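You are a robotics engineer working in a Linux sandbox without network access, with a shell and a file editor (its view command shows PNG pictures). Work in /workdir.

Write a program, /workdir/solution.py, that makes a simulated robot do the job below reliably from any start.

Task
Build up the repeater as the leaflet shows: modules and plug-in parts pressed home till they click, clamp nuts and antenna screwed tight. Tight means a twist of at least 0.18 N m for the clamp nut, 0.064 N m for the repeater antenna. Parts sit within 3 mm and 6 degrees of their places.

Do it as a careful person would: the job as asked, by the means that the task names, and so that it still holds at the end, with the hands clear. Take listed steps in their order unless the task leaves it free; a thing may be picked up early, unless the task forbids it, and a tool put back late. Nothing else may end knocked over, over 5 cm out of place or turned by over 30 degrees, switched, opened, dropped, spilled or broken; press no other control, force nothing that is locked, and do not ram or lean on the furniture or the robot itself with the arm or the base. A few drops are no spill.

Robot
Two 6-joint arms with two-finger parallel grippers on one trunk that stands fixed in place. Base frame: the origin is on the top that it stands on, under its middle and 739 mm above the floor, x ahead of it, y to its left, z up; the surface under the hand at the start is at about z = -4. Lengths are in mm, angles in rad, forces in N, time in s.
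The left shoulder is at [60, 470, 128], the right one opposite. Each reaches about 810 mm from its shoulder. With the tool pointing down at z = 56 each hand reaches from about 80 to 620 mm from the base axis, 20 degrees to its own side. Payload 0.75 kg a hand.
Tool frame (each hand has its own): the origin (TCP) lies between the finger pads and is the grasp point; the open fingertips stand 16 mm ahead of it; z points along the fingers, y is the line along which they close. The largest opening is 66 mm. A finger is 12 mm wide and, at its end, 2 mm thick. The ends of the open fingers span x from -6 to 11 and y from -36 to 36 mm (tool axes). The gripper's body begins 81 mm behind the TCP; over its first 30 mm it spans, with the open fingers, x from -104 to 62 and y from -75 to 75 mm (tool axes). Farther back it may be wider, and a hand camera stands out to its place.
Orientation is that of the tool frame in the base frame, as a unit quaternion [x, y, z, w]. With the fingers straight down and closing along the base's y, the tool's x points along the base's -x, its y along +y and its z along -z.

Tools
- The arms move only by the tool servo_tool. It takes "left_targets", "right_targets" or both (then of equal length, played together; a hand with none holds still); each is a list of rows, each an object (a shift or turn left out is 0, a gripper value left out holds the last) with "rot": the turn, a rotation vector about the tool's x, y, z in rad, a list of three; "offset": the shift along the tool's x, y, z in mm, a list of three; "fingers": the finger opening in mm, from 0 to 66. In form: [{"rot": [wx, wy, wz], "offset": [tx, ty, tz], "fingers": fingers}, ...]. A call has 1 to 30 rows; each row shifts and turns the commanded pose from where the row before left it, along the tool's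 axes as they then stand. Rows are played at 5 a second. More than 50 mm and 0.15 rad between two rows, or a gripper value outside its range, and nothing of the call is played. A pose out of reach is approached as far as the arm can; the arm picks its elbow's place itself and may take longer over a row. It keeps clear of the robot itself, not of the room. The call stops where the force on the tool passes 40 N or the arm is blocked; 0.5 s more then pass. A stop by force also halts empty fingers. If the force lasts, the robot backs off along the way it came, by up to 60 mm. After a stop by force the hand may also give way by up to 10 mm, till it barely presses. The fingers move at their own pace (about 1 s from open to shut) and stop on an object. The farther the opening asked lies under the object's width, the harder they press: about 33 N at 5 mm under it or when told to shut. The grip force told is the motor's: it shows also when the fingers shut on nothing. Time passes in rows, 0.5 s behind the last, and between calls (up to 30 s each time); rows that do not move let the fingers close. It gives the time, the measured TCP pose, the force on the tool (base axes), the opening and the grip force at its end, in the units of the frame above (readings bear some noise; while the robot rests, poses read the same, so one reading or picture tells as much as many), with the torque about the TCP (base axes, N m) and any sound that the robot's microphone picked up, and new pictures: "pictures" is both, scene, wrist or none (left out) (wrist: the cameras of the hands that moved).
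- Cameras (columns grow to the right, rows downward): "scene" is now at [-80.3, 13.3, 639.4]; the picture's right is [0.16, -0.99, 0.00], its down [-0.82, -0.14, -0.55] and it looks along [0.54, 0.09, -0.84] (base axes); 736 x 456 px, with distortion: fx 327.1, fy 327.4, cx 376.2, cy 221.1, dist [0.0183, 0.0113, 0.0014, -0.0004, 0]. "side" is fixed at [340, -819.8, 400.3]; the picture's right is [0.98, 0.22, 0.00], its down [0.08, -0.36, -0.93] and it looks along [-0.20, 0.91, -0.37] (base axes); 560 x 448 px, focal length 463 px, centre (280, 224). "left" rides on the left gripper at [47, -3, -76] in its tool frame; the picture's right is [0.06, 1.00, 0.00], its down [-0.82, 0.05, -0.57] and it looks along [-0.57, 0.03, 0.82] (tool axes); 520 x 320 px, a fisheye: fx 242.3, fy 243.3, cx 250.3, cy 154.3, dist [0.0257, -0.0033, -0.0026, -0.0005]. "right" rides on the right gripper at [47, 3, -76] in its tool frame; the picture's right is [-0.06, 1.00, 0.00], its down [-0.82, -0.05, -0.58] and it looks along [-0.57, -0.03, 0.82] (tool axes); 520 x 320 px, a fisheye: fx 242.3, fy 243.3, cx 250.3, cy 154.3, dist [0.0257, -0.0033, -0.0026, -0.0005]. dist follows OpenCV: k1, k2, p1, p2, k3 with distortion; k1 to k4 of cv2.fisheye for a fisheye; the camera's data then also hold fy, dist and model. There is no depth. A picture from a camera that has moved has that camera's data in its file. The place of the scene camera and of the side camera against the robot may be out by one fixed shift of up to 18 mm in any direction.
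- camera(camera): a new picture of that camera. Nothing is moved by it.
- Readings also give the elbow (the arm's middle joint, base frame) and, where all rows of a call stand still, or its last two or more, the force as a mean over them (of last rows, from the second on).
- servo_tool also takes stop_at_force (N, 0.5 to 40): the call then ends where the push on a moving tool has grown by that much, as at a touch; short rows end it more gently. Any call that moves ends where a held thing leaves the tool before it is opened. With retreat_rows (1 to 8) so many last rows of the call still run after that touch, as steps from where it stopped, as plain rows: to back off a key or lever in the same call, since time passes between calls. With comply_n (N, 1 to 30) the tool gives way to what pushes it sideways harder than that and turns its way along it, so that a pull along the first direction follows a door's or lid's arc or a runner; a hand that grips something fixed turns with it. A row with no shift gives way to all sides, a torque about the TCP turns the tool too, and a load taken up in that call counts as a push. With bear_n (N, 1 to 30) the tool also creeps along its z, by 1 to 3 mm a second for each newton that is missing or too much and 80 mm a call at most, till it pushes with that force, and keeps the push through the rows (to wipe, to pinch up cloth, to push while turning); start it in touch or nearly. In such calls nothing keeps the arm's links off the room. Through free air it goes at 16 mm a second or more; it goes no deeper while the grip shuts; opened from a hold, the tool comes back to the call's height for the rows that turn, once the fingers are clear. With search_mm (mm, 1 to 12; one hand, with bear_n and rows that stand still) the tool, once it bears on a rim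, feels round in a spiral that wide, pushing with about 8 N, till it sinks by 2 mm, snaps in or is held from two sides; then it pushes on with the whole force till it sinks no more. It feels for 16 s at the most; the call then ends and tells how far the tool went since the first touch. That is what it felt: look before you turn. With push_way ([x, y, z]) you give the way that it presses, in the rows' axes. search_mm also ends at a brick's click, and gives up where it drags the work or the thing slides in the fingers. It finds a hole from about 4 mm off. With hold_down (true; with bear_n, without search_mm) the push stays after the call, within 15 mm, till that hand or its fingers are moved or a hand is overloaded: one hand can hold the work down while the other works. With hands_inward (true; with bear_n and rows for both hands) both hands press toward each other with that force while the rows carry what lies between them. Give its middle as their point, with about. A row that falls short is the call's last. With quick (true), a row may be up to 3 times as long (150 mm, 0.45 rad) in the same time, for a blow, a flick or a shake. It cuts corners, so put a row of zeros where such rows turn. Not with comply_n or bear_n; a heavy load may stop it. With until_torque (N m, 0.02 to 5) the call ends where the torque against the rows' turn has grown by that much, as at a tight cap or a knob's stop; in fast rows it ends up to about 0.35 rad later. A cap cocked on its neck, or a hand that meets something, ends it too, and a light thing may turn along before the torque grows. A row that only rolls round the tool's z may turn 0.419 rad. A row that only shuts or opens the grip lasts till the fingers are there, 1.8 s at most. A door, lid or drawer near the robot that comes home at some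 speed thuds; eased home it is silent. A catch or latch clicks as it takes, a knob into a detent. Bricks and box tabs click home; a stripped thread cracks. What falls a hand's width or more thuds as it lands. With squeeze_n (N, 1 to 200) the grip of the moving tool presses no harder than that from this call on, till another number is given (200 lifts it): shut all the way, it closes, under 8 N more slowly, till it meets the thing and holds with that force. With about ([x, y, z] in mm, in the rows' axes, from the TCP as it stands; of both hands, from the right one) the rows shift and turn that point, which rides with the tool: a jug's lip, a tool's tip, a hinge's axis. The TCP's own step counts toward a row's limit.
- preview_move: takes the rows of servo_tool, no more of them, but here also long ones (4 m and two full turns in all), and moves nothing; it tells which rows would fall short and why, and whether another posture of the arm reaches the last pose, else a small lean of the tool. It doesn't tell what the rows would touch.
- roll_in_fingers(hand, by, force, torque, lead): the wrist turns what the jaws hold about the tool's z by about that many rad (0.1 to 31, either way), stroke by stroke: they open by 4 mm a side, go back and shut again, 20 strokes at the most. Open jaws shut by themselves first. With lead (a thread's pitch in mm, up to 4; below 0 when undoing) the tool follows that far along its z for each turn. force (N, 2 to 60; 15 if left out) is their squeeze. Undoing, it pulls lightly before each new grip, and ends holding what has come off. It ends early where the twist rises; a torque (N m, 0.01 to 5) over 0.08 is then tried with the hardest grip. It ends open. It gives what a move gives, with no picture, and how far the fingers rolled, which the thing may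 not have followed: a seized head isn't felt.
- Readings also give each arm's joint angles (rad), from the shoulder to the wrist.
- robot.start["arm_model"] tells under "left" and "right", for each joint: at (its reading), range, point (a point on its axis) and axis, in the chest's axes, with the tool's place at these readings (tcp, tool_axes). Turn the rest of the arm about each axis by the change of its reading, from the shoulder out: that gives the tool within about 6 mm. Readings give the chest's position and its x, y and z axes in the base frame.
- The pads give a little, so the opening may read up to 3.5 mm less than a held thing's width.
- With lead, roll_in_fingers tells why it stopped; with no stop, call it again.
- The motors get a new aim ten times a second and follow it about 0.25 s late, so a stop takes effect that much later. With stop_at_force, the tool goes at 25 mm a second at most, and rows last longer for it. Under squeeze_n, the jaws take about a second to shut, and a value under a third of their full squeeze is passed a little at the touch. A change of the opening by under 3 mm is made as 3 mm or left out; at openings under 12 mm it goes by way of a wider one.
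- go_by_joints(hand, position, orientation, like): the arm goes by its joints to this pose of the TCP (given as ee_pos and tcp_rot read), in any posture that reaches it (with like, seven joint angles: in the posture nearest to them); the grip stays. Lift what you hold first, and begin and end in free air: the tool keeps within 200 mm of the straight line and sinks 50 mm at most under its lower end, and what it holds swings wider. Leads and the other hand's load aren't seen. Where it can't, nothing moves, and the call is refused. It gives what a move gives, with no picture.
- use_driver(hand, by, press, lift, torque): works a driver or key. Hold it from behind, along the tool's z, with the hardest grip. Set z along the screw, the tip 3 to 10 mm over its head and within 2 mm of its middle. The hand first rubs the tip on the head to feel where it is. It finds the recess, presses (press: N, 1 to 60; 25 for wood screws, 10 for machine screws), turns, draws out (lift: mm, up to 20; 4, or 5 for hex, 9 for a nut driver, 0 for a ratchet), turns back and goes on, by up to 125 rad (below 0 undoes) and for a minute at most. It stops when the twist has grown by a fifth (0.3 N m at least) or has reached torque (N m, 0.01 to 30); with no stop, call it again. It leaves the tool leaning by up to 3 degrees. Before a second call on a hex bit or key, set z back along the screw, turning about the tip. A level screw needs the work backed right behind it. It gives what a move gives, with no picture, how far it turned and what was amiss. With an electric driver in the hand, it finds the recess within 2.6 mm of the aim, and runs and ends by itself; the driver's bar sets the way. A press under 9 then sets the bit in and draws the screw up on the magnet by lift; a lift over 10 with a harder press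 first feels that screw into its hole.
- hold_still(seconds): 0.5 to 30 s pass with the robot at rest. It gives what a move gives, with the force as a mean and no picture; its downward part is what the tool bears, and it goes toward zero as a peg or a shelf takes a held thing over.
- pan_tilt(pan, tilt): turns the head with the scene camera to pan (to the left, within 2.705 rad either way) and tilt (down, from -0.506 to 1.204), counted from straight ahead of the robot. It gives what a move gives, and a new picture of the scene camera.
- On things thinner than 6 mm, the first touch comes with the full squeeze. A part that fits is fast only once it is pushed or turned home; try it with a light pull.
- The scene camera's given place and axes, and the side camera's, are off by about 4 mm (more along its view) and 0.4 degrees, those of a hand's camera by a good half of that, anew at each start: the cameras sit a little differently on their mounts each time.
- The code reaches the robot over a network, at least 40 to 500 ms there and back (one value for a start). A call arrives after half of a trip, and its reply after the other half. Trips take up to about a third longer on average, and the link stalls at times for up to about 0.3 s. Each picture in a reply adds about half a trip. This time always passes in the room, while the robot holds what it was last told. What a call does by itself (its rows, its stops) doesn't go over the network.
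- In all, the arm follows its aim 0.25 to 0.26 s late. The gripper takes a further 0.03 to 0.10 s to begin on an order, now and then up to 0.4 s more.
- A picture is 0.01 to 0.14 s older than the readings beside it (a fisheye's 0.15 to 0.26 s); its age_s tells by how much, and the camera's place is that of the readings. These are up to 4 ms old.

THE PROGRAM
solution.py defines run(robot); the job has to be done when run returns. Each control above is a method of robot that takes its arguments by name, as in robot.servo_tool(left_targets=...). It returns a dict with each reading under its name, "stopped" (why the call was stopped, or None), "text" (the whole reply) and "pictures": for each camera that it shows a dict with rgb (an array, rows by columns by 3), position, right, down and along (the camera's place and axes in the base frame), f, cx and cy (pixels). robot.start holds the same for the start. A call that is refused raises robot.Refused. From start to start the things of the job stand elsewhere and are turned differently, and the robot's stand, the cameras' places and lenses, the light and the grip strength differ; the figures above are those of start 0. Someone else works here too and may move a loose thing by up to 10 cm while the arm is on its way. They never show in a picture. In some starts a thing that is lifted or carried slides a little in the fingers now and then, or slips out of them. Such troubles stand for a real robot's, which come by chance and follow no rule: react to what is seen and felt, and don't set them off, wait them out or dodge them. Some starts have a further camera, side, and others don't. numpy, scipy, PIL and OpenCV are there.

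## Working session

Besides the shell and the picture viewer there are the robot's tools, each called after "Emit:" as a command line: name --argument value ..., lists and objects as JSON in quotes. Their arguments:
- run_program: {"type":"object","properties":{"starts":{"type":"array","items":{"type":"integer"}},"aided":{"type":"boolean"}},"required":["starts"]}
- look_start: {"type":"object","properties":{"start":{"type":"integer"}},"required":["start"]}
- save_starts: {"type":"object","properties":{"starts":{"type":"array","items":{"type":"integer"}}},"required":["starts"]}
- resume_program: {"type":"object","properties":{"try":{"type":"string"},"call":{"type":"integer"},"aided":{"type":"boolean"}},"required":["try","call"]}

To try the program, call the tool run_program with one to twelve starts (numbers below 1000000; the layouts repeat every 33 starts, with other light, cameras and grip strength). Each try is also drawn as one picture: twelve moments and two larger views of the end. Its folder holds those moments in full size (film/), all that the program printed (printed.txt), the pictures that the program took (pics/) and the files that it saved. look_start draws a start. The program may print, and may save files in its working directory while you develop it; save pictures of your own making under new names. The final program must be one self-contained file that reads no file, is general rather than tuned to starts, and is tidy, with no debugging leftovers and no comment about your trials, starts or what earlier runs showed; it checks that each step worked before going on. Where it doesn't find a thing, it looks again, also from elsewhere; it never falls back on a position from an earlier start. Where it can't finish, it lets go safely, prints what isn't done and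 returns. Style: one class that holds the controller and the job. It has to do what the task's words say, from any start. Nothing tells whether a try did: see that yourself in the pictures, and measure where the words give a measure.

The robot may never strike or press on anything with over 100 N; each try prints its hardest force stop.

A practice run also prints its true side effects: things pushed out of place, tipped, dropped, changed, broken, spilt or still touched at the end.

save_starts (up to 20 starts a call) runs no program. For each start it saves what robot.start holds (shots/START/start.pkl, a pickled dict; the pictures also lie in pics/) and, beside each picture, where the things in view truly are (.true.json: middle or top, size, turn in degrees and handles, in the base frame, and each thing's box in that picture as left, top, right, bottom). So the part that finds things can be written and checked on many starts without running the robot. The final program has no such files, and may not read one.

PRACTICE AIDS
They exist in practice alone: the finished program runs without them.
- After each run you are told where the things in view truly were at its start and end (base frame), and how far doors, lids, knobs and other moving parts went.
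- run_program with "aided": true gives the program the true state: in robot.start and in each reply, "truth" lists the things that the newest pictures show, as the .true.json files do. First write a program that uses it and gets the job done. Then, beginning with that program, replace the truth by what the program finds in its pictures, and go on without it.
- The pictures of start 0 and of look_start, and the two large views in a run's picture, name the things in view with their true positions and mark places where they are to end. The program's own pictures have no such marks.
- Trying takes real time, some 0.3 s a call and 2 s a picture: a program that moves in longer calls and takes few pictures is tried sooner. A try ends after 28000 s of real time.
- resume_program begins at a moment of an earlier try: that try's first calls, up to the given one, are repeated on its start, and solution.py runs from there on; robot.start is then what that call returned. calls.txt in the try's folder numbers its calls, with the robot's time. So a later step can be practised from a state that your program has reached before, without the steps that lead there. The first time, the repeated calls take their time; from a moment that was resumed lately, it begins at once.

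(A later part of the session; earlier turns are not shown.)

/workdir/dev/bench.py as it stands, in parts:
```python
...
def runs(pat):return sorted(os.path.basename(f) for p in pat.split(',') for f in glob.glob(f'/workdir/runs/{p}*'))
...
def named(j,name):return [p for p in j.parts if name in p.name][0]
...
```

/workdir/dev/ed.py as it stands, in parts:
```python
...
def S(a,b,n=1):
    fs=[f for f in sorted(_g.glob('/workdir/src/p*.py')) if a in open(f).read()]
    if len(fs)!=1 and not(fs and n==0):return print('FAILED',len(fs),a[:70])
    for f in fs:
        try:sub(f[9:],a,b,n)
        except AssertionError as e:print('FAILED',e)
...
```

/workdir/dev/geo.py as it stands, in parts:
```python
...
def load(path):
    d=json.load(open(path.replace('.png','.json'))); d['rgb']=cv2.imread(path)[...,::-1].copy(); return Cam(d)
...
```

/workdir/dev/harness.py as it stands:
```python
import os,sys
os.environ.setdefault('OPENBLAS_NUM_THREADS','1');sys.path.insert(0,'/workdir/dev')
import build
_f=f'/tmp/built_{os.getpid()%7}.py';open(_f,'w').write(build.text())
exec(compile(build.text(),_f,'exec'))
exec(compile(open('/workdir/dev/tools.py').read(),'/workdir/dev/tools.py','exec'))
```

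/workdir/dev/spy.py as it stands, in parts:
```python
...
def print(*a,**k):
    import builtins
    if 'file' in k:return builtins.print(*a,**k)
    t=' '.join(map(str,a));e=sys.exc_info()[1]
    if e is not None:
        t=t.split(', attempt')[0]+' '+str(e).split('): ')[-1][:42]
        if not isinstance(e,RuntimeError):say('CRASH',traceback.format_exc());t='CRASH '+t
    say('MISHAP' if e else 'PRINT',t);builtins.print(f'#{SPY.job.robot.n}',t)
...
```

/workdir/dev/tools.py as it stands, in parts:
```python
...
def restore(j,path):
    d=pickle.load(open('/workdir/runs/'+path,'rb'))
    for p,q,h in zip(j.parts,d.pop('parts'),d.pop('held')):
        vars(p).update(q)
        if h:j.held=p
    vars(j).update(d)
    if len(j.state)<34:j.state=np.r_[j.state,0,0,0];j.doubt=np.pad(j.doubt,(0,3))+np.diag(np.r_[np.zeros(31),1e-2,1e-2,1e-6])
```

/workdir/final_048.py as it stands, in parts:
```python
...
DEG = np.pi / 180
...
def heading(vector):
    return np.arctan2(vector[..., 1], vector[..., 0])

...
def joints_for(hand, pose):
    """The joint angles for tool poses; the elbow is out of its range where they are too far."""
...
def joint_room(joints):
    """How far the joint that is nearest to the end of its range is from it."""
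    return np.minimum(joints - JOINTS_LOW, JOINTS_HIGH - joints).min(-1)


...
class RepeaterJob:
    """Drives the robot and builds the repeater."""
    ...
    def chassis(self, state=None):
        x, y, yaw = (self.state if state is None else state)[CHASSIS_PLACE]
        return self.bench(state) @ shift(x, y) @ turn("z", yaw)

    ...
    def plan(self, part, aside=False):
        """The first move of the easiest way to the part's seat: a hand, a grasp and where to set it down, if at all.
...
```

View /workdir/v/a.png

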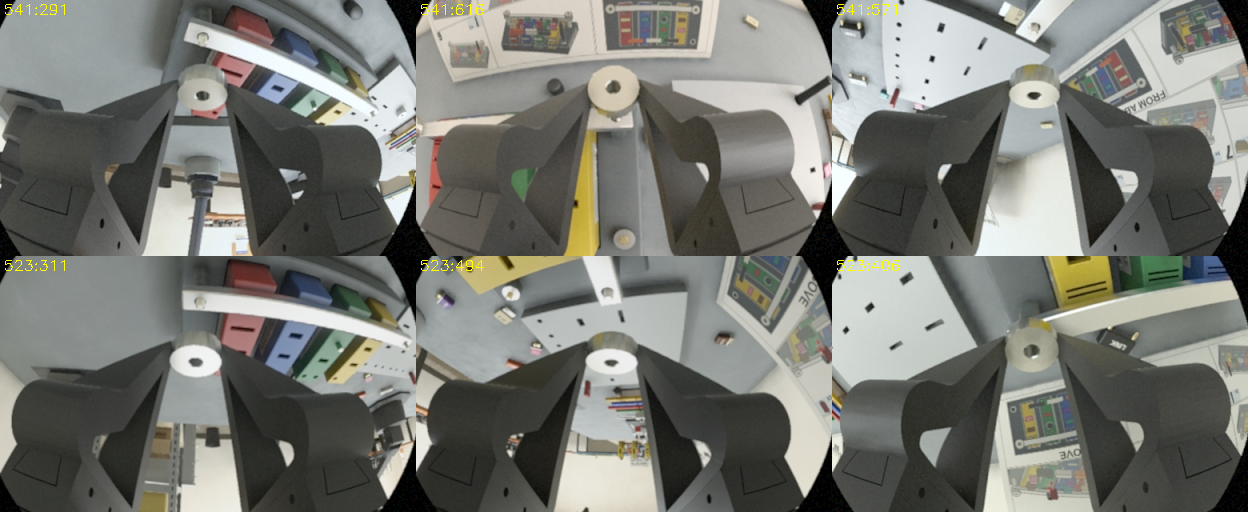

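```bash
cd /workdir/dev && cat > n7.py <<'EOF'
# chassis samples found in the picture before each first landing, by part
import glob,re,sys,numpy as np,collections
D=collections.defaultdict(list)
for f in sorted(g for p in sys.argv[1].split(',') for g in glob.glob(f'/workdir/runs/{p}*/dbg.txt')):
    for l in open(f):
        if 'BEGIN' in l:name=l.split('BEGIN')[1].strip()
        if 'PLAN' in l:first=True
        if ' register ' in l:
            B=re.findall(r'\[([^\]]*)\]',l);v=np.array(eval(B[0]))*eval(B[1])
        if ' miss ' in l and first:first=False;D[name].append((v.sum()-v[1],v[1],' IN ' in l))
for k,A in D.items():
    A=np.array(A);few=A[:,0]<60;print(k,len(A),np.percentile(A[:,0],[0,10,25,50,90]).round(),'few',few.sum(),'first-landing misses: few',(1-A[few,2]).sum(),'many',(1-A[~few,2]).sum())
EOF
python n7.py 033,036,037,038
```

```text
power module 49 [ 51.  63.  69.  79. 100.] few 4 first-landing misses: few 1.0 many 2.0
receiver module 49 [ 74.  97. 108. 117. 134.] few 0 first-landing misses: few 0.0 many 7.0
control module 48 [ 77.  99. 120. 134. 155.] few 0 first-landing misses: few 0.0 many 3.0
transmitter module 47 [ 73.  93. 114. 132. 155.] few 0 first-landing misses: few 0.0 many 4.0
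clamp bar 47 [113. 117. 131. 135. 142.] few 0 first-landing misses: few 0.0 many 8.0
left clamp nut 47 [ 46.  57.  63.  79. 108.] few 10 first-landing misses: few 0.0 many 0.0
right clamp nut 48 [ 22.  58.  91. 111. 157.] few 7 first-landing misses: few 0.0 many 0.0
orange link 47 [126. 213. 275. 300. 326.] few 0 first-landing misses: few 0.0 many 3.0
white link 47 [ 72. 238. 283. 301. 331.] few 0 first-landing misses: few 0.0 many 4.0
black link 47 [ 99. 205. 255. 274. 296.] few 0 first-landing misses: few 0.0 many 3.0
rear fuse 47 [ 83. 118. 125. 133. 143.] few 0 first-landing misses: few 0.0 many 8.0
front fuse 47 [ 78. 103. 124. 160. 182.] few 0 first-landing misses: few 0.0 many 1.0
teal crystal 47 [ 88.  98. 102. 109. 127.] few 0 first-landing misses: few 0.0 many 6.0
purple crystal 48 [ 68. 119. 131. 139. 156.] few 0 first-landing misses: few 0.0 many 8.0
brown crystal 47 [ 69.  82.  86.  91. 104.] few 0 first-landing misses: few 0.0 many 3.0
pink crystal 47 [ 92.  98. 104. 110. 125.] few 0 first-landing misses: few 0.0 many 14.0
squelch knob 49 [25. 41. 57. 67. 84.] few 15 first-landing misses: few 1.0 many 6.0
plan key 47 [34. 39. 46. 55. 91.] few 30 first-landing misses: few 3.0 many 4.0
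antenna 50 [ 16.  31.  33.  34. 155.] few 38 first-landing misses: few 7.0 many 3.0
```

```bash
cd /workdir && cp -r src src_bak_ctx19 && cd dev && cat ed.py && cat > e_19.py <<'EOF'
from ed import *
S('''        take, seat = first.min(0) + grasps.costs''','''        if part.kind == "nut":
            # Only from behind does the camera see enough of the modules to tell where the stud is.
            last += 0.75 * (1 - part.twins[:, None, 1, :3] @ grasps.poses[:, :3, 0].T)
        take, seat = first.min(0) + grasps.costs''')
EOF
python e_19.py; cat > n8.py <<'EOF'
# old and new nut plans from snapshots
from bench import *
g={};exec(open('/workdir/final_048.py').read(),g);old=g['RepeaterJob'].plan
def tell(j,p,m):
    if m is None:return 'none'
    if m.stop is not None:return f'{m.hand[0]} table c{m.cost:.1f}'
    T=j.chassis()@p.seat@m.twin@m.grasp;q=joints_for(m.hand,T);R=m.twin@m.grasp
    return f'{m.hand[0]} lean{np.degrees(np.arccos(-T[2,2]))*np.sign(T[2,0]):.0f} h{heading(R[:2,0])/DEG:.0f} q{q[2]:.1f},{q[4]:.1f} r{joint_room(q):.1f} c{m.cost:.1f}'
items=[]
for run in runs(sys.argv[1]):
    for l in open(f'/workdir/runs/{run}/dbg.txt'):
        m=re.match(r'#(\d+) \d+ PLAN (\w+ clamp nut).*seat',l)
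        if m:items.append((run[-3:],f'{run}/snap/{m[1]}.pkl',m[2]))
if len(sys.argv)>2:items+=[('541','../../tmp/rp_541/snap/377.pkl','right clamp'),('523','../../tmp/rp_523/snap/394.pkl','right clamp')]
st=pickle.load(open('/workdir/shots/541/start.pkl','rb'));same=[]
for s,f,name in items:
    j=RepeaterJob(Record(start=st));restore(j,f);p=named(j,name);a=tell(j,p,old(j,p));b=tell(j,p,j.plan(p));print(s,name[0],a,'->',b)
EOF
(python n8.py 037 1 > /tmp/a.txt & python n8.py 038 > /tmp/b.txt; wait); cat /tmp/a.txt /tmp/b.txt | sort -k2,2 -s
```

```text
def sub(f,a,b,n=1):
    f='/workdir/'+f if '/' in f else __import__('glob').glob(f'/workdir/src/{f}_*.py')[0]
    t=open(f).read();assert t.count(a)>=1,('missing',a[:60]);assert n==0 or t.count(a)==n,(t.count(a),a[:60]);open(f,'w').write(t.replace(a,b))
def swap(f,name,new):
    """replace def name (function or method) by new text"""
    import re
    f='/workdir/'+f if '/' in f else __import__('glob').glob(f'/workdir/src/{f}_*.py')[0]
    L=open(f).read().split('\n');i=[k for k,l in enumerate(L) if re.match(rf'(    )?def {name}\(',l)];assert len(i)==1,(name,i);i=i[0]
    ind=len(L[i])-len(L[i].lstrip());k=i+1
    while k<len(L) and (not L[k].strip() or len(L[k])-len(L[k].lstrip())>ind):k+=1
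    while not L[k-1].strip():k-=1
    new=new.strip('\n').split('\n') if new.strip() else []
    if not new:
        while k<len(L)-1 and not L[k].strip():k+=1
    open(f,'w').write('\n'.join(L[:i]+new+L[k:]))
import glob as _g
def S(a,b,n=1):
    fs=[f for f in sorted(_g.glob('/workdir/src/p*.py')) if a in open(f).read()]
    if len(fs)!=1 and not(fs and n==0):return print('FAILED',len(fs),a[:70])
    for f in fs:
        try:sub(f[9:],a,b,n)
        except AssertionError as e:print('FAILED',e)
def W(name,new):
    fs=[f for f in _g.glob('/workdir/src/p*.py') if f'def {name}(' in open(f).read()]
    if len(fs)!=1:return print('FAILED',name)
    swap(fs[0][9:],name,new)
398 l r lean45 h135 q0.9,0.7 r0.3 c0.6 -> r lean45 h135 q0.9,0.7 r0.3 c1.0
399 l l lean-0 h-90 q1.4,1.3 r0.8 c0.0 -> l lean-0 h90 q1.4,1.3 r0.6 c0.0
401 l r lean45 h135 q0.8,0.7 r0.3 c2.0 -> r lean45 h135 q0.8,0.7 r0.3 c2.4
407 l r lean45 h135 q0.9,0.7 r0.3 c2.0 -> r lean45 h135 q0.9,0.7 r0.3 c2.3
409 l l lean-0 h-90 q1.3,1.3 r0.7 c0.0 -> l lean-0 h90 q1.4,1.3 r0.6 c0.0
410 l l lean-7 h90 q1.7,1.3 r0.6 c0.0 -> l lean-7 h90 q1.7,1.3 r0.6 c0.0
411 l r lean45 h135 q0.8,0.7 r0.3 c1.6 -> r lean45 h135 q0.8,0.7 r0.3 c1.9
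413 l r lean45 h165 q0.7,0.7 r0.1 c4.8 -> r table c4.0
419 l l lean-8 h-90 q1.7,1.1 r0.8 c0.1 -> l lean-8 h90 q1.5,1.4 r0.4 c0.1
420 l l lean-0 h-90 q1.7,1.2 r0.9 c0.0 -> l lean-0 h105 q1.7,1.2 r0.4 c0.0
421 l l lean-30 h-90 q1.8,0.7 r0.4 c0.6 -> l lean-30 h135 q1.2,1.6 r0.6 c0.9
424 l l lean-0 h-90 q1.6,1.2 r0.9 c0.0 -> l lean-0 h90 q1.7,1.2 r0.5 c0.0
429 l l lean-0 h-90 q2.0,1.1 r0.8 c0.0 -> l lean-0 h90 q2.0,1.1 r0.5 c0.0
430 l l lean38 h90 q2.4,0.6 r0.3 c0.8 -> l lean38 h90 q2.4,0.6 r0.3 c0.9
432 l l lean-0 h-90 q1.4,1.3 r0.8 c0.0 -> l lean-0 h90 q1.5,1.3 r0.6 c0.0
433 l l lean-0 h-90 q1.5,1.3 r0.8 c0.0 -> l lean-0 h90 q1.6,1.3 r0.6 c0.0
436 l l lean52 h90 q2.1,0.8 r0.5 c0.6 -> l lean45 h90 q2.1,0.8 r0.5 c0.8
437 l l lean-0 h-90 q1.8,1.2 r0.9 c0.0 -> l lean-0 h90 q1.8,1.2 r0.5 c0.0
441 l l lean-15 h90 q1.4,1.5 r0.6 c0.1 -> l lean-15 h90 q1.4,1.5 r0.6 c0.1
447 l l lean-15 h90 q1.5,1.5 r0.4 c0.6 -> l lean-15 h90 q1.5,1.5 r0.4 c0.6
450 l l lean-23 h-90 q1.6,1.0 r0.7 c2.5 -> l lean-23 h105 q1.1,1.6 r0.5 c2.6
451 l l lean-15 h105 q1.0,1.6 r0.5 c1.3 -> l lean-15 h105 q1.0,1.6 r0.5 c1.4
453 l l lean-0 h-90 q1.7,1.2 r0.9 c0.0 -> l lean-0 h105 q1.7,1.2 r0.4 c0.0
457 l l lean-0 h-90 q1.6,1.2 r0.9 c0.0 -> l lean-0 h90 q1.7,1.2 r0.5 c0.0
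398 r r lean-15 h90 q1.1,1.6 r0.5 c0.1 -> r lean-15 h90 q1.1,1.6 r0.5 c0.1
398 r r lean-15 h90 q1.1,1.6 r0.5 c0.1 -> r lean-15 h90 q1.1,1.6 r0.5 c0.1
399 r r lean-7 h-105 q0.9,1.5 r0.5 c0.0 -> r lean7 h90 q1.0,1.4 r0.5 c0.1
401 r r lean-0 h-90 q1.0,1.5 r0.5 c0.0 -> r lean-0 h90 q1.0,1.5 r0.5 c0.0
407 r r lean-0 h-90 q1.0,1.5 r0.5 c0.0 -> r lean-0 h90 q1.0,1.5 r0.5 c0.0
409 r r lean-0 h165 q0.9,1.5 r0.3 c0.0 -> r lean0 h105 q0.9,1.5 r0.4 c0.0
410 r r lean-7 h-90 q0.9,1.4 r0.4 c0.0 -> r lean7 h90 q0.9,1.4 r0.5 c0.1
411 r r lean-0 h-90 q1.1,1.4 r0.5 c0.0 -> r lean-0 h90 q1.1,1.4 r0.6 c0.0
413 r r lean-0 h-90 q1.0,1.5 r0.5 c0.0 -> r lean-0 h90 q1.0,1.5 r0.5 c0.0
419 r r lean-7 h-105 q0.9,1.5 r0.5 c0.0 -> r lean7 h90 q1.0,1.4 r0.5 c0.1
420 r r lean-30 h-45 q0.9,1.0 r0.4 c0.2 -> r lean45 h105 q0.9,1.1 r0.4 c0.6
421 r r lean-0 h120 q0.9,1.5 r0.3 c0.0 -> r lean0 h105 q0.9,1.5 r0.4 c0.1
424 r r lean-0 h105 q0.9,1.5 r0.4 c0.0 -> r lean-0 h90 q0.9,1.5 r0.4 c0.0
541 r r lean-7 h-120 q0.9,1.5 r0.5 c0.0 -> r lean7 h90 q1.1,1.4 r0.5 c0.1
523 r r lean-7 h-105 q0.9,1.5 r0.5 c0.0 -> r lean7 h90 q1.0,1.4 r0.5 c0.1
429 r r lean-7 h-30 q0.9,1.4 r0.4 c0.0 -> r lean7 h120 q0.9,1.4 r0.4 c0.2
430 r r lean-30 h-60 q0.9,1.0 r0.4 c0.6 -> r lean30 h120 q0.9,1.0 r0.4 c1.0
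432 r r lean-7 h-105 q0.9,1.4 r0.5 c0.0 -> r lean7 h90 q1.0,1.4 r0.5 c0.1
433 r r lean-15 h-90 q0.9,1.3 r0.5 c0.1 -> r lean7 h105 q0.9,1.4 r0.4 c0.3
436 r r lean-7 h-120 q0.9,1.5 r0.5 c0.0 -> r lean0 h105 q0.9,1.5 r0.4 c0.3
437 r r lean52 h90 q1.4,1.0 r0.5 c0.6 -> r lean45 h90 q1.3,1.0 r0.5 c0.8
441 r r lean-7 h90 q1.0,1.6 r0.5 c0.0 -> r lean-7 h90 q1.0,1.6 r0.5 c0.0
447 r r lean-7 h-105 q0.9,1.5 r0.4 c0.0 -> r lean7 h90 q1.0,1.4 r0.5 c0.1
450 r r lean-7 h90 q1.1,1.5 r0.5 c0.0 -> r lean-0 h90 q1.2,1.4 r0.6 c0.0
451 r r lean-0 h-90 q1.1,1.4 r0.6 c0.0 -> r lean-0 h90 q1.2,1.4 r0.6 c0.0
453 r r lean-30 h-45 q0.9,1.0 r0.4 c0.3 -> r lean45 h105 q0.9,1.0 r0.3 c0.7
457 r r lean-7 h-105 q0.9,1.5 r0.5 c0.0 -> r lean7 h90 q1.0,1.4 r0.5 c0.1
```

```bash
cd /workdir; ls; ls src dev | head -100; wc -l src/*; diff -r src src_bak_ctx19
```

```text
dev
ds
final_034.py
final_039.py
final_043.py
final_045.py
final_046.py
final_048.py
pics
runs
shots
solution.py
src
src_bak_ctx10
src_bak_ctx11
src_bak_ctx12
src_bak_ctx13
src_bak_ctx14
src_bak_ctx15
src_bak_ctx16
src_bak_ctx17
src_bak_ctx19
src_bak_ctx7
src_bak_ctx8
src_bak_ctx9
start0
v
dev:
__pycache__
ant.py
ant2.py
at.py
audit.py
bA.py
bB.py
bC.py
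bD.py
bG.py
bP.py
bR.py
bR2.py
bR3.py
bS.py
bS2.py
bU.py
bUs.py
bV.py
bW.py
ba.pkl
ba.py
barstat.py
bench.py
benches.pkl
build.py
col.py
core.py
cr.py
crop.py
dims.py
dims2.py
dims3.py
dims4.py
drags.py
dyn.py
dyn2.py
dyn3.py
dyn4.py
e1.py
e2.py
e3.py
e4.py
e5.py
e6.py
e7.py
e8.py
e9.py
e_19.py
e_bar.py
e_blk.py
e_press.py
ed.py
ends.py
fake.py
fin.py
fing.py
fing2.py
fing3.py
geo.py
geo1.py
geo2.py
geo3.py
geo4.py
gs.py
harness.py
held.pkl
k1.py
kin.py
kin1.py
kin2.py
kin3.py
knob2.py
knob3.py
knob4.py
knob5.py
knob6.py
knobs.py
knobstat.py
lag.py
land.py
lands.py
lands2.py
lands3.py
lg.sh
lint.py
mkS.py
mont.py
mov.py
mp.py
mz.py
n1.py
n2.py
n3.py
n4.py
n5.py
n6.py
n7.py
n8.py
    15 src/p0_head.py
    88 src/p1_geometry.py
   127 src/p2_arm.py
   378 src/p3_vision.py
    60 src/p4_things.py
   180 src/p5_kit.py
   291 src/p5b_find.py
   368 src/p6_class.py
   166 src/p6b_search.py
   129 src/p7_plan.py
   357 src/p8_handle.py
   121 src/p9_job.py
  2280 total
diff -r src/p7_plan.py src_bak_ctx19/p7_plan.py
63,65d62
<         if part.kind == "nut":
<             # Only from behind does the camera see enough of the modules to tell where the stud is.
<             last += 0.75 * (1 - part.twins[:, None, 1, :3] @ grasps.poses[:, :3, 0].T)
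```

```bash
cd /workdir; cat src/p9_job*; cat dev/ed.py
```

```text
    # ------------------------------------------------------------ the whole job

    def back_off(self):
        """After a mishap: frees the busy hand, and sets down what it holds."""
        hand, part = self.busy, self.held
        if hand is None:
            return
        self.relax(hand)
        if part and self.opening(hand) < 3:
            part.pose, self.held = self.tool(hand) @ self.grip, None
            middle = place(part.pose, part.middle)
            part.pose[:3, 3] += on_top(middle[None], self.supports(part))[0] + 10 * EZ - middle
        elif part and self.clicked:
            self.let_go(hand, 0)
        close = self.room_at(hand, self.joints(hand), self.opening(hand), self.bodies()) < 10
        if self.held:
            if close:
                self.glide(hand, leaned(hand, shift(z=part.lift - 10) @ self.tool(hand)), 6)
            self.lay_down(part, hand)
        elif close:
            self.fingers(hand, min(self.opening(hand) + 4, OPEN))
            self.glide(hand, leaned(hand, self.tool(hand) @ shift(z=-STANDOFF)), 6)

    def set_aside(self, part):
        """Moves a loose part into the open; gives whether there was a way to."""
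        move = self.plan(part, aside=True)
        if move:
            self.pick(part, move)
            self.put(part, move.hand, move.stop)
        return bool(move)

    def uncover(self, part):
        """Sets loose parts that lie on this one, or on its trace, aside; gives whether there were any."""
        moved = False
        for other in self.parts:
            pose = part.trace if part.pose is None else part.pose
            if other is part or other.seated or other.pose is None or pose is None:
                continue
            if part.pose is None and np.median(other.size) < 0.7 * np.median(part.size):
                continue
            if (clearance(balls_at(other.pose, other.balls), [(part.model, pose)]) < 12
                    and self.inspect(other, []) and (part.pose is None or lies_on(other, part))):
                moved |= self.set_aside(other)
        return moved

    def clear_chassis(self, part):
        """Looks closely at other loose parts that seem to lie on the chassis, and sets them aside if they do."""
        for other in self.parts:
            if other is part or other.seated or not is_over(other, CHASSIS, self.chassis()):
                continue
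            if not self.inspect(other, []):
                other.pose = None
            elif is_over(other, CHASSIS, self.chassis()):
                self.set_aside(other)

    def fetch(self, part):
        """Takes the part up so that it can be seated, if need be by way of the table; gives the hand."""
        for _ in range(7):
            move = self.plan(part)
            if move is None:
                self.drag(part)
                self.locate(part)
                continue
            self.pick(part, move)
            if move.stop is None:
                return move.hand
            self.put(part, move.hand, move.stop)
        raise RuntimeError("no grasp leads to its place")

    def install(self, part):
        """Takes a part from wherever it is to its seat and makes it fast."""
        if not self.clicked:
            self.clear_chassis(part)
            self.uncover(part)
            self.locate(part)
            if self.uncover(part) or (not part.sure and self.set_aside(part)):
                self.locate(part)
            # Pictures don't tell for sure whether the bar is down, so it is laid anew at each attempt.
            if part.kind == "bar" or not self.in_seat(part):
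                self.insert(part, self.fetch(part))
        if part.kind in TORQUES:
            self.screw(part)
        elif part.kind == "bar":
            self.check_ends(part)
        elif not self.clicked:
            self.press(part)
        part.pose, part.seated, self.clicked = self.chassis() @ part.seat, True, False

    def attempt(self, what, step, *arguments):
        """Does a step, and anew after each mishap; gives whether it got done."""
        for count in range(ATTEMPTS):
            try:
                if count:
                    self.back_off()
                step(*arguments)
                return True
            except (RuntimeError, ValueError, IndexError, cv2.error, self.robot.Refused) as trouble:
                print(f"{what}, attempt {count + 1}: {trouble}")
        return False

    def withdraw(self):
        self.back_off()
        self.park()

    def build(self):
        """Fits the parts in the leaflet's order, as far as it gets, and takes the hands away."""
        self.find_mounts()
        if self.attempt("looking round", self.take_stock):
            for part in self.parts:
                if not self.attempt(part.name, self.install, part):
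                    break
        if not self.attempt("withdrawing", self.withdraw):
            print("Not done: taking the hands away.")
        undone = [part.name for part in self.parts if not part.seated]
        print(f"Not done: {', '.join(undone)}." if undone else "The repeater is built up.")


def run(robot):
    RepeaterJob(robot).build()

def sub(f,a,b,n=1):
    f='/workdir/'+f if '/' in f else __import__('glob').glob(f'/workdir/src/{f}_*.py')[0]
    t=open(f).read();assert t.count(a)>=1,('missing',a[:60]);assert n==0 or t.count(a)==n,(t.count(a),a[:60]);open(f,'w').write(t.replace(a,b))
def swap(f,name,new):
    """replace def name (function or method) by new text"""
    import re
    f='/workdir/'+f if '/' in f else __import__('glob').glob(f'/workdir/src/{f}_*.py')[0]
    L=open(f).read().split('\n');i=[k for k,l in enumerate(L) if re.match(rf'(    )?def {name}\(',l)];assert len(i)==1,(name,i);i=i[0]
    ind=len(L[i])-len(L[i].lstrip());k=i+1
    while k<len(L) and (not L[k].strip() or len(L[k])-len(L[k].lstrip())>ind):k+=1
    while not L[k-1].strip():k-=1
    new=new.strip('\n').split('\n') if new.strip() else []
    if not new:
        while k<len(L)-1 and not L[k].strip():k+=1
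    open(f,'w').write('\n'.join(L[:i]+new+L[k:]))
import glob as _g
def S(a,b,n=1):
    fs=[f for f in sorted(_g.glob('/workdir/src/p*.py')) if a in open(f).read()]
    if len(fs)!=1 and not(fs and n==0):return print('FAILED',len(fs),a[:70])
    for f in fs:
        try:sub(f[9:],a,b,n)
        except AssertionError as e:print('FAILED',e)
def W(name,new):
    fs=[f for f in _g.glob('/workdir/src/p*.py') if f'def {name}(' in open(f).read()]
    if len(fs)!=1:return print('FAILED',name)
    swap(fs[0][9:],name,new)
```

```bash
cd /workdir; cat src/p8_handle.py
```

```text
    # ------------------------------------------------------------ handling

    def check_grip(self, hand):
        """Finds in the last picture how the held part sits in the fingers. A single unclear picture is passed over."""
        part, tool = self.held, self.tool(hand)
        view = make_view(self.reading["pictures"][hand])
        view.pose, view.leniency = tool @ nudged(self.mounts[hand], self.state[MOUNTS[hand]]), 0.5
        result, slid = find_grip(view, part, tool, self.grips, max(self.shares[-2:]))
        self.shares.append(result.share)
        if max(self.shares[-2:]) < UNCLEAR or self.opening(hand) < 3:
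            raise RuntimeError("it is not seen in the fingers")
        if result.share >= UNCLEAR:
            # The outline of the dark knob tells little of its distance.
            pose = plumbed(view, part, result.pose, tool @ self.grips[0]) if part.kind == "knob" else result.pose
            self.grip = inverse(tool) @ pose
            if slid:
                self.grips[1:] = *self.grips[1:][-1:], self.grip
        part.pose = tool @ self.grip

    def approach(self, part, hand, pose, opening):
        """Takes the tool to a pose near the part, and finds the part anew from there."""
        self.travel(hand, joints_for(hand, pose), fingers=opening, pictures="wrist")
        view = self.last_view(hand)
        view.leniency = 0.4
        result = refit([view], part, part.pose, RESTING * 1.5, self.hiders(part))
        if result.found[0] < 0.5 * result.sought[0] - 3:
            raise RuntimeError("it is not where it was")
        if result.share > 0.5 and result.sought[0] > 10:
            part.pose = result.pose

    def pick(self, part, move):
        """Takes the part up. Grasps like this one count as a little worse from now on, so that a new attempt differs."""
        hand, grasps = move.hand, part.grasps
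        alike = (grasps.poses[:, :3, 2] @ (part.twins @ move.grasp)[:, :3, 2].T).max(1) > 0.96
        grasps.costs = grasps.costs + 0.6 * (alike & (grasps.widths == move.width))
        self.approach(part, hand, part.pose @ move.grasp @ shift(z=-STANDOFF), OPEN)
        goal = part.pose @ move.grasp
        self.glide(hand, goal @ shift(z=-STANDOFF + 8), 3, fingers=min(move.width + PICK_GAPE, OPEN))
        self.trim(hand)
        self.glide(hand, goal, 6, 2)
        self.settle(hand)
        self.fingers(hand, 0)
        part.misses = part.misses + 1 if self.opening(hand) < 3 else 0
        if part.misses > 1:
            part.ruled_out.append(place(part.pose, part.middle))
            part.pose = None
        if abs(self.opening(hand) - move.width + 1) > 4:
            raise RuntimeError("the fingers did not close on it")
        grip = inverse(self.tool(hand)) @ part.pose
        grip[1, 3] -= place(grip, move.grasp[:3, 3])[1]
        self.held, self.grip = part, grip @ inverse(move.twin)
        self.grips, self.shares = [self.grip], [0.72]
        self.glide(hand, shift(z=part.lift) @ goal, 8, 2, pictures="wrist")
        self.check_grip(hand)
        if self.shares[-1] < UNCLEAR:
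            self.grope(part, hand, goal @ self.grip)
            raise RuntimeError("it has slid too far in the fingers")

    def let_go(self, hand, gape):
        """Opens the fingers by the gape and draws them back."""
        self.relax(hand, 1.0)
        part, self.held = self.held, None
        part.pose = self.tool(hand) @ self.grip
        self.fingers(hand, min(self.opening(hand) + gape + 1, OPEN))

    def put(self, part, hand, pose):
        """Sets the held part down. The spot counts as blocked unless the part gets there."""
        self.travel(hand, joints_for(hand, shift(z=25) @ pose @ inverse(self.grip)), pictures="wrist")
        self.check_grip(hand)
        self.check_room(hand, pose)
        goal = pose @ inverse(self.grip)
        part.blocked.append(place(pose, part.middle))
        self.glide(hand, shift(z=7) @ goal, 6)
        self.trim(hand)
        self.glide(hand, shift(z=-1.5) @ goal, 3)
        part.blocked.pop()
        self.let_go(hand, PICK_GAPE)
        part.pose = pose
        self.glide(hand, goal @ shift(z=-STANDOFF), 8)

    def grope(self, part, hand, pose):
        """Lowers a part that may hang lower than is known toward a pose, and lets go once it bears on something."""
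        lags = [np.inf] * 2
        for goal in between(tool_at(hand, self.goals[hand]), pose @ inverse(self.grip), 5):
            self.glide(hand, goal, 3)
            lags.append(self.lag(hand)[2])
            if lags[-1] > lags[-3] + 7:
                break
        self.let_go(hand, PICK_GAPE)
        part.pose = pose
        self.glide(hand, leaned(hand, self.tool(hand) @ shift(z=-STANDOFF)), 8)

    def lay_down(self, part, hand):
        """Sets the held part on the table, as low as its grip allows."""
        rests = turn("y", np.pi + np.arange(-75, 76, 3) * DEG) @ self.grip
        rests[:, :3, 3] -= place(rests, part.middle)
        rests[:, 2, 3] -= place(rests, part.balls[:, :3])[..., 2].min(1)
        stops, seen = self.stops_for(part, rests), self.shares[-1] >= UNCLEAR
        tools = stops @ inverse(self.grip)
        joints = joints_for(hand, np.array([tools, shift(z=40 if seen else part.lift + 10) @ tools, tools @ shift(z=-STANDOFF)]))
        cost = (20 * place(stops, part.middle)[:, 2] / part.size.max() + 0.01 * rows_for(joints[0] - self.joints(hand))
                + 20 * np.maximum(0.2 - joint_room(joints).min(0), 0))
        order, bodies = np.argsort(cost), self.bodies(part)
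        order = order[joint_room(joints[:, order]).min(0) > -0.05]
        for batch in np.array_split(order, len(order) // 100 + 1):
            good = batch[self.room_at(hand, joints[0, batch], min(self.opening(hand) + PICK_GAPE, OPEN), bodies) > -0.5]
            if len(good) and seen:
                return self.put(part, hand, stops[good[0]])
            if len(good):
                self.travel(hand, joints[1, good[0]])
                return self.grope(part, hand, stops[good[0]])
        raise RuntimeError("there is no room to set it down")

    def drag(self, part):
        """Drags a part that can't be gripped into the open, with the fingertips on its top."""
        touch, planned = self.plan_drag(part), part.pose
        hand, push = touch.hand, 15 if part.size.max() > 100 else 6
        self.approach(part, hand, shift(z=30) @ touch.pose, touch.width)
        start = shift(*place(part.pose, part.middle)[:2] - place(planned, part.middle)[:2]) @ touch.pose
        self.glide(hand, shift(z=12) @ start, 4)
        self.trim(hand)
        self.glide(hand, shift(z=3) @ start, 3)
        self.glide(hand, start, 2, 3, push=push)
        self.glide(hand, shift(*touch.way) @ start, 4, 2, push=push)
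        if self.lag(hand)[2] > -4:
            part.pose = shift(*(touch.way + self.lag(hand)[:3])[:2]) @ part.pose
        self.glide(hand, shift(*touch.way + 30 * EZ) @ start, 8)

    def find_seat(self, part, hand):
        """The part's seat, as the last picture shows it from where the hand is reckoned to be."""
        view = self.last_view(hand)
        self.register(view)
        seat = self.camera_of(view, self.state) @ inverse(view.pose) @ self.chassis() @ part.seat
        if self.held:
            self.check_grip(hand)
        hosts = [host for host in self.parts[:4] if host.seated and part.kind in PLUGS
                 and abs(host.seat[0, 3] - part.seat[0, 3]) < 30]
        if hosts:
            spread = [0.8, 0.8, 0.4, 0.003, 0.003, 0.006]
            found = [refit([view], host, seat @ inverse(part.seat) @ host.seat, spread, self.hiders(host)).pose
                     @ inverse(host.seat) @ part.seat for host in hosts]
            seat = nudged(seat, np.mean([difference(pose, seat) for pose in found], 0))
        return seat

    def landing(self, part, hand, rim):
        """By the last picture: the seat, where the held part is from it, how high it stands and whether it is in."""
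        hanging, seat = self.grip, self.find_seat(part, hand)
        tool = inverse(seat) @ self.tool(hand)
        miss = step_of(tool @ self.grip)
        height = miss[2] + abs(miss[[4, 3]]) @ part.size[:2] / 2
        off = norm(miss[:2])
        if part.kind == "nut":
            entered = off < 2.6 and -3 < miss[2] - part.proud < 1.8
        elif part.kind == "antenna":
            # Its foot is hard to see against the chassis, so it has to be low enough by the grip seen in the air too.
            entered = off < 4 and -3 < max(miss[2], (tool @ hanging)[2, 3]) - part.proud < max(5.5 - 1.5 * off, 2.7)
        else:
            play = max(5 - 1.5 * off, 2.3) if part.kind == "key" else 2.3
            entered = off < 5 and height < (rim - 6.7 if part.kind == "knob" else max(rim - 3.2, part.proud + play))
        return Record(seat=seat, miss=miss[:3], height=height, entered=entered)

    def hover(self, part, hand):
        """Brings the held part over its seat, and gives that."""
        seat = self.chassis() @ part.seat
        self.check_room(hand, shift(z=part.lift - 15) @ seat)
        self.travel(hand, joints_for(hand, shift(z=part.lift) @ seat @ inverse(self.grip)), pictures="wrist")
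        seat = self.find_seat(part, hand)
        self.check_room(hand, shift(z=part.depth + 5) @ seat)
        self.glide(hand, shift(z=part.depth + 11) @ seat @ inverse(self.grip), 8, 2, pictures="wrist")
        self.trim(hand)
        return self.find_seat(part, hand)

    def check_room(self, hand, pose):
        """Makes sure that the hand can bring the held part, as that sits in the fingers now, to a pose."""
        tool = pose @ inverse(self.grip)
        room = clearance(balls_at(tool, np.r_[HAND_BALLS, finger_balls(self.opening(hand))]), self.bodies())
        if room < -2.5 or joint_room(joints_for(hand, tool)) < -0.08:
            raise RuntimeError("it has slid too far in the fingers")

    def check_hold(self, part, hand, seat):
        """Makes sure that the part is held well enough to be seated."""
        self.check_room(hand, seat @ shift(z=part.proud))
        if clearance(np.r_[FINGER_TIP - 2 * EZ, 0][None], [(part.model, self.grip)]) > 0:
            raise RuntimeError("it hangs by its edge")

    def insert(self, part, hand):
        """Lowers the held part into its seat. Where it lands on the rim, the next likeliest place is tried."""
        seat, rim, (dip, push) = self.hover(part, hand), part.depth, LANDINGS[part.kind]
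        offsets, bias = np.stack(np.mgrid[-7:7.1:0.25, -7:7.1:0.25], -1), np.zeros(2)
        chances = (3 + norm(offsets) ** 2 / 2 + 0.6 * (offsets @ self.grip[1, :2]) ** 2) ** -2
        for _ in range(14):
            self.check_hold(part, hand, seat)
            aim = offsets.reshape(-1, 2)[ndimage.gaussian_filter(chances, 3).argmax()]
            above, near, down = seat @ shift(*aim - bias, rim + np.array([4, 3 - dip, -dip])) @ inverse(self.grip)
            self.glide(hand, above, 2)
            if part.kind == "knob":
                self.feel(hand)
            else:
                lower = shift(z=-np.clip(self.lag(hand)[2] - 1, 0, 7))
                self.glide(hand, lower @ near, 1.2)
                self.glide(hand, lower @ down, 1, 2, push=push, pictures="wrist")
            bias += 0.6 * np.clip(self.lag(hand)[:3] @ seat[:3, :2] - bias, -2.5, 2.5)
            landing = self.landing(part, hand, rim)
            if landing.entered and part.kind in PLUGS:
                # A hand at a slant jams under a hard push; the fingertips then press the part home later.
                hardest = 31 if self.tool(hand)[2, 2] < -0.85 or part.kind == "key" else 24
                self.push_home(hand, shift(z=-max(landing.miss[2], 2)) @ self.tool(hand), 13, hardest)
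                if not self.clicked:
                    self.relax(hand, 6, pictures="wrist")
                    landing = self.landing(part, hand, rim)
            # The tall key would tip over if it were let go before it clicks.
            if self.clicked or (landing.entered and (part.kind != "key" or landing.miss[2] < 2.5)):
                break
            seat, rim = landing.seat, min(max(landing.height, rim + 0.2), part.depth + (0 if part.kind == "module" else 3))
            chances *= 1 - 0.85 * np.exp(-(norm(offsets - landing.miss[:2]) / 1.1) ** 4)
            chances *= 1 - 0.3 * np.exp(-norm(offsets - aim) ** 2)
            self.relax(hand)
            self.glide(hand, shift(z=8) @ self.tool(hand), 3)
            if part.kind == "antenna":
                self.relax(hand, pictures="wrist")
                self.check_grip(hand)
        else:
            raise RuntimeError("it does not go in")
        if part.kind not in PLUGS:
            self.sink(part, hand, landing.seat @ shift(*landing.miss[:2], part.proud) @ inverse(self.grip))
        self.let_go(hand, SEAT_GAPE + 1)
        self.check_seat(part, hand)

    def sink(self, part, hand, pose):
        """Lowers a part that has entered its seat till it rests there, as it should at this tool pose."""
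        # The ends of the dark antenna are hard to see, so it is felt whether it stands on something.
        probe = 7 * (part.kind == "antenna")
        self.glide(hand, shift(z=-probe) @ pose, 1.5, 2, push=6 if part.kind == "module" else 2)
        height = (self.tool(hand) - pose)[2, 3]
        if height > 7 or (probe and height < -probe / 2):
            raise RuntimeError("it does not come to rest in its seat")

    def feel(self, hand):
        """Lowers the held part lightly, and feels round till it sinks."""
        self.command("servo_tool", **{f"{hand}_targets": [{}] * 3}, bear_n=4, search_mm=3.5,
                     push_way=(-self.tool(hand)[2, :3]).tolist())
        self.take_aim(hand)
        self.relax(hand, 5, pictures="wrist")

    def push_home(self, hand, pose, push, hardest):
        """Pushes down toward a tool pose, harder whenever it stalls, till there is a click; gives the height left."""
        height, limit = (self.tool(hand) - pose)[2, 3], min(hardest, 32)
        while not self.clicked and height > -4 and push < hardest and norm(self.reading[f"{hand}_contact_force"]) < limit:
            self.glide(hand, shift(z=max(height - 2, 0)) @ pose, 2, 3, push=push)
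            height, before = (self.tool(hand) - pose)[2, 3], height
            push += 5 if before - height < 1.5 else 2
        return height

    def check_seat(self, part, hand):
        """Draws the open hand back, and looks whether the part stands in its seat."""
        self.glide(hand, leaned(hand, self.tool(hand) @ shift(z=-STANDOFF)), 6, 2, pictures="wrist")
        view = self.last_view(hand)
        view.leniency = 0.5
        self.register(view)
        sway = 1.5 + part.tilt * 6
        result = refit([view], part, part.pose, np.array([sway, sway, 3, part.tilt / 2, part.tilt / 2, 0.02]), self.hiders(part), 3)
        part.pose = result.pose
        if not self.clicked and not (result.share > 0.45 and self.in_seat(part)):
            raise RuntimeError("it does not stand in its seat")

    def in_seat(self, part):
        """Whether the part stands in its seat, if not yet home. The antenna's foot is hard to see, so its middle counts."""
        pose = max(inverse(self.chassis() @ part.seat) @ part.pose @ part.twins, key=lambda pose: pose[0, 0])
        level = part.middle[2] if part.kind == "antenna" else part.top - part.size[2]
        play = {"module": 10, "antenna": 7}.get(part.kind, 5)
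        off, turned = norm(place(pose, level * EZ)[:2]), step_of(pose)[3:]
        return off < 4.5 and -5 < pose[2, 3] < part.proud + play and norm(turned[:2]) < part.tilt and abs(turned[2]) < 0.25

    def push_on(self, part, x, hardest):
        """Pushes with the shut fingertips on the top of a part in its seat; gives how far above its place that stays."""
        seat = self.chassis() @ part.seat
        touch = self.plan_touch(part, seat, place(seat, at(x, 0, min(part.top, 60))))
        if touch is None:
            raise RuntimeError("no hand can press it")
        self.travel(touch.hand, joints_for(touch.hand, shift(z=30) @ touch.pose), fingers=0)
        self.glide(touch.hand, shift(z=part.proud + 1) @ touch.pose, 3)
        height = self.push_home(touch.hand, touch.pose, 6, hardest)
        self.glide(touch.hand, shift(z=30) @ touch.pose, 8)
        return height

    def check_ends(self, bar):
        """Feels whether both ends of the bar have gone down over their studs."""
        left, right = (self.push_on(bar, BAYS[paint], 7) for paint in ("red", "yellow"))
        if max(left, right) > 9:
            slope = (left - right) / (BAYS["yellow"] - BAYS["red"])
            bar.pose = self.chassis() @ bar.seat @ shift(z=(left + right) / 2) @ turn("y", slope)
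            raise RuntimeError("it rests on top of a stud")

    def press(self, part):
        """Presses a part that stands in its seat home."""
        height = self.push_on(part, 0, 50)
        # A part that stays at its seated height through several hard presses is home, though its click was missed.
        part.presses = part.presses + 1 if -4 < height < 1 else 0
        if not self.clicked and part.presses < 3:
            raise RuntimeError("it does not click")

    def roll(self, hand, angle, **options):
        """Turns the tool about its own axis."""
        count = int(abs(angle) / 0.41) + 1
        self.aims[hand], self.goals[hand] = self.aims[hand] @ turn("z", angle), self.goals[hand] + (0, 0, 0, 0, 0, angle)
        self.command("servo_tool", **{f"{hand}_targets": [{"rot": [0, 0, angle / count]}] * count}, **options)

    def stroke(self, part, hand, pose, angle, push=0.0, **options):
        """Grips a part at a tool pose, turns it and goes back open; gives whether its twist ended the turn."""
        start = joints_for(hand, leaned(hand, pose))
        self.relax(hand, goal=start)
        self.fingers(hand, 0)
        if abs(self.opening(hand) - part.grasps.widths[0]) > 3:
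            raise RuntimeError("the fingers did not close on it")
        if push:
            self.relax(hand, push, self.goals[hand])
        self.roll(hand, angle, **options)
        stop = self.reading["stopped"]
        if push and not stop:
            self.relax(hand, goal=self.goals[hand])
        self.fingers(hand, part.size[0] + PICK_GAPE)
        if stop and "torque" not in stop:
            raise RuntimeError(stop)
        if stop:
            self.take_aim(hand)
        self.roll(hand, start[5] - self.goals[hand][5])
        return bool(stop)

    def screw(self, part):
        """Runs a part down its thread and tightens it."""
        hold = shift(z=max(part.top - 24, 3.5) + FINGER_TIP[2]) @ turn("y", np.pi)
        seat, torque = self.chassis() @ part.seat, TORQUES[part.kind]
        hand = min(HANDS, key=lambda hand: norm(seat[:3, 3] - SHOULDERS[hand]))
        start = turn("z", joints_for(hand, seat @ hold)[5] + STROKE / 2) @ shift(z=np.clip((part.pose - seat)[2, 3], 0, part.proud))
        above = leaned(hand, seat @ start @ hold @ shift(z=-STANDOFF))
        self.travel(hand, joints_for(hand, above), fingers=part.size[0] + PICK_GAPE, pictures="wrist")
        seat = self.find_seat(part, hand)
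        part.pose = seat @ start
        self.glide(hand, leaned(hand, part.pose @ hold), 6, 2)
        self.settle(hand)
        for count in range(14):
            grasp = part.pose @ hold @ shift(-part.size[0] / 10)
            if (self.stroke(part, hand, part.pose @ hold, STROKE, 3.0 * (count == 0), until_torque=0.6 * torque)
                    and any(self.stroke(part, hand, grasp, 1.0, until_torque=1.05 * torque) for _ in range(4))):
                break
            part.pose[2, 3] = max(part.pose[2, 3] - PITCH * STROKE / (2 * np.pi), seat[2, 3])
        else:
            raise RuntimeError("it does not get tight")
        # A stop turns the hand back a little, so the last strokes go on till the pads slip.
        for _ in range(3):
            self.stroke(part, hand, grasp, 0.6)
        reckoned = part.pose[2, 3]
        self.check_seat(part, hand)
        if min(reckoned, part.pose[2, 3]) > seat[2, 3] + 3.4:
            raise RuntimeError("it is tight before it is down")
```

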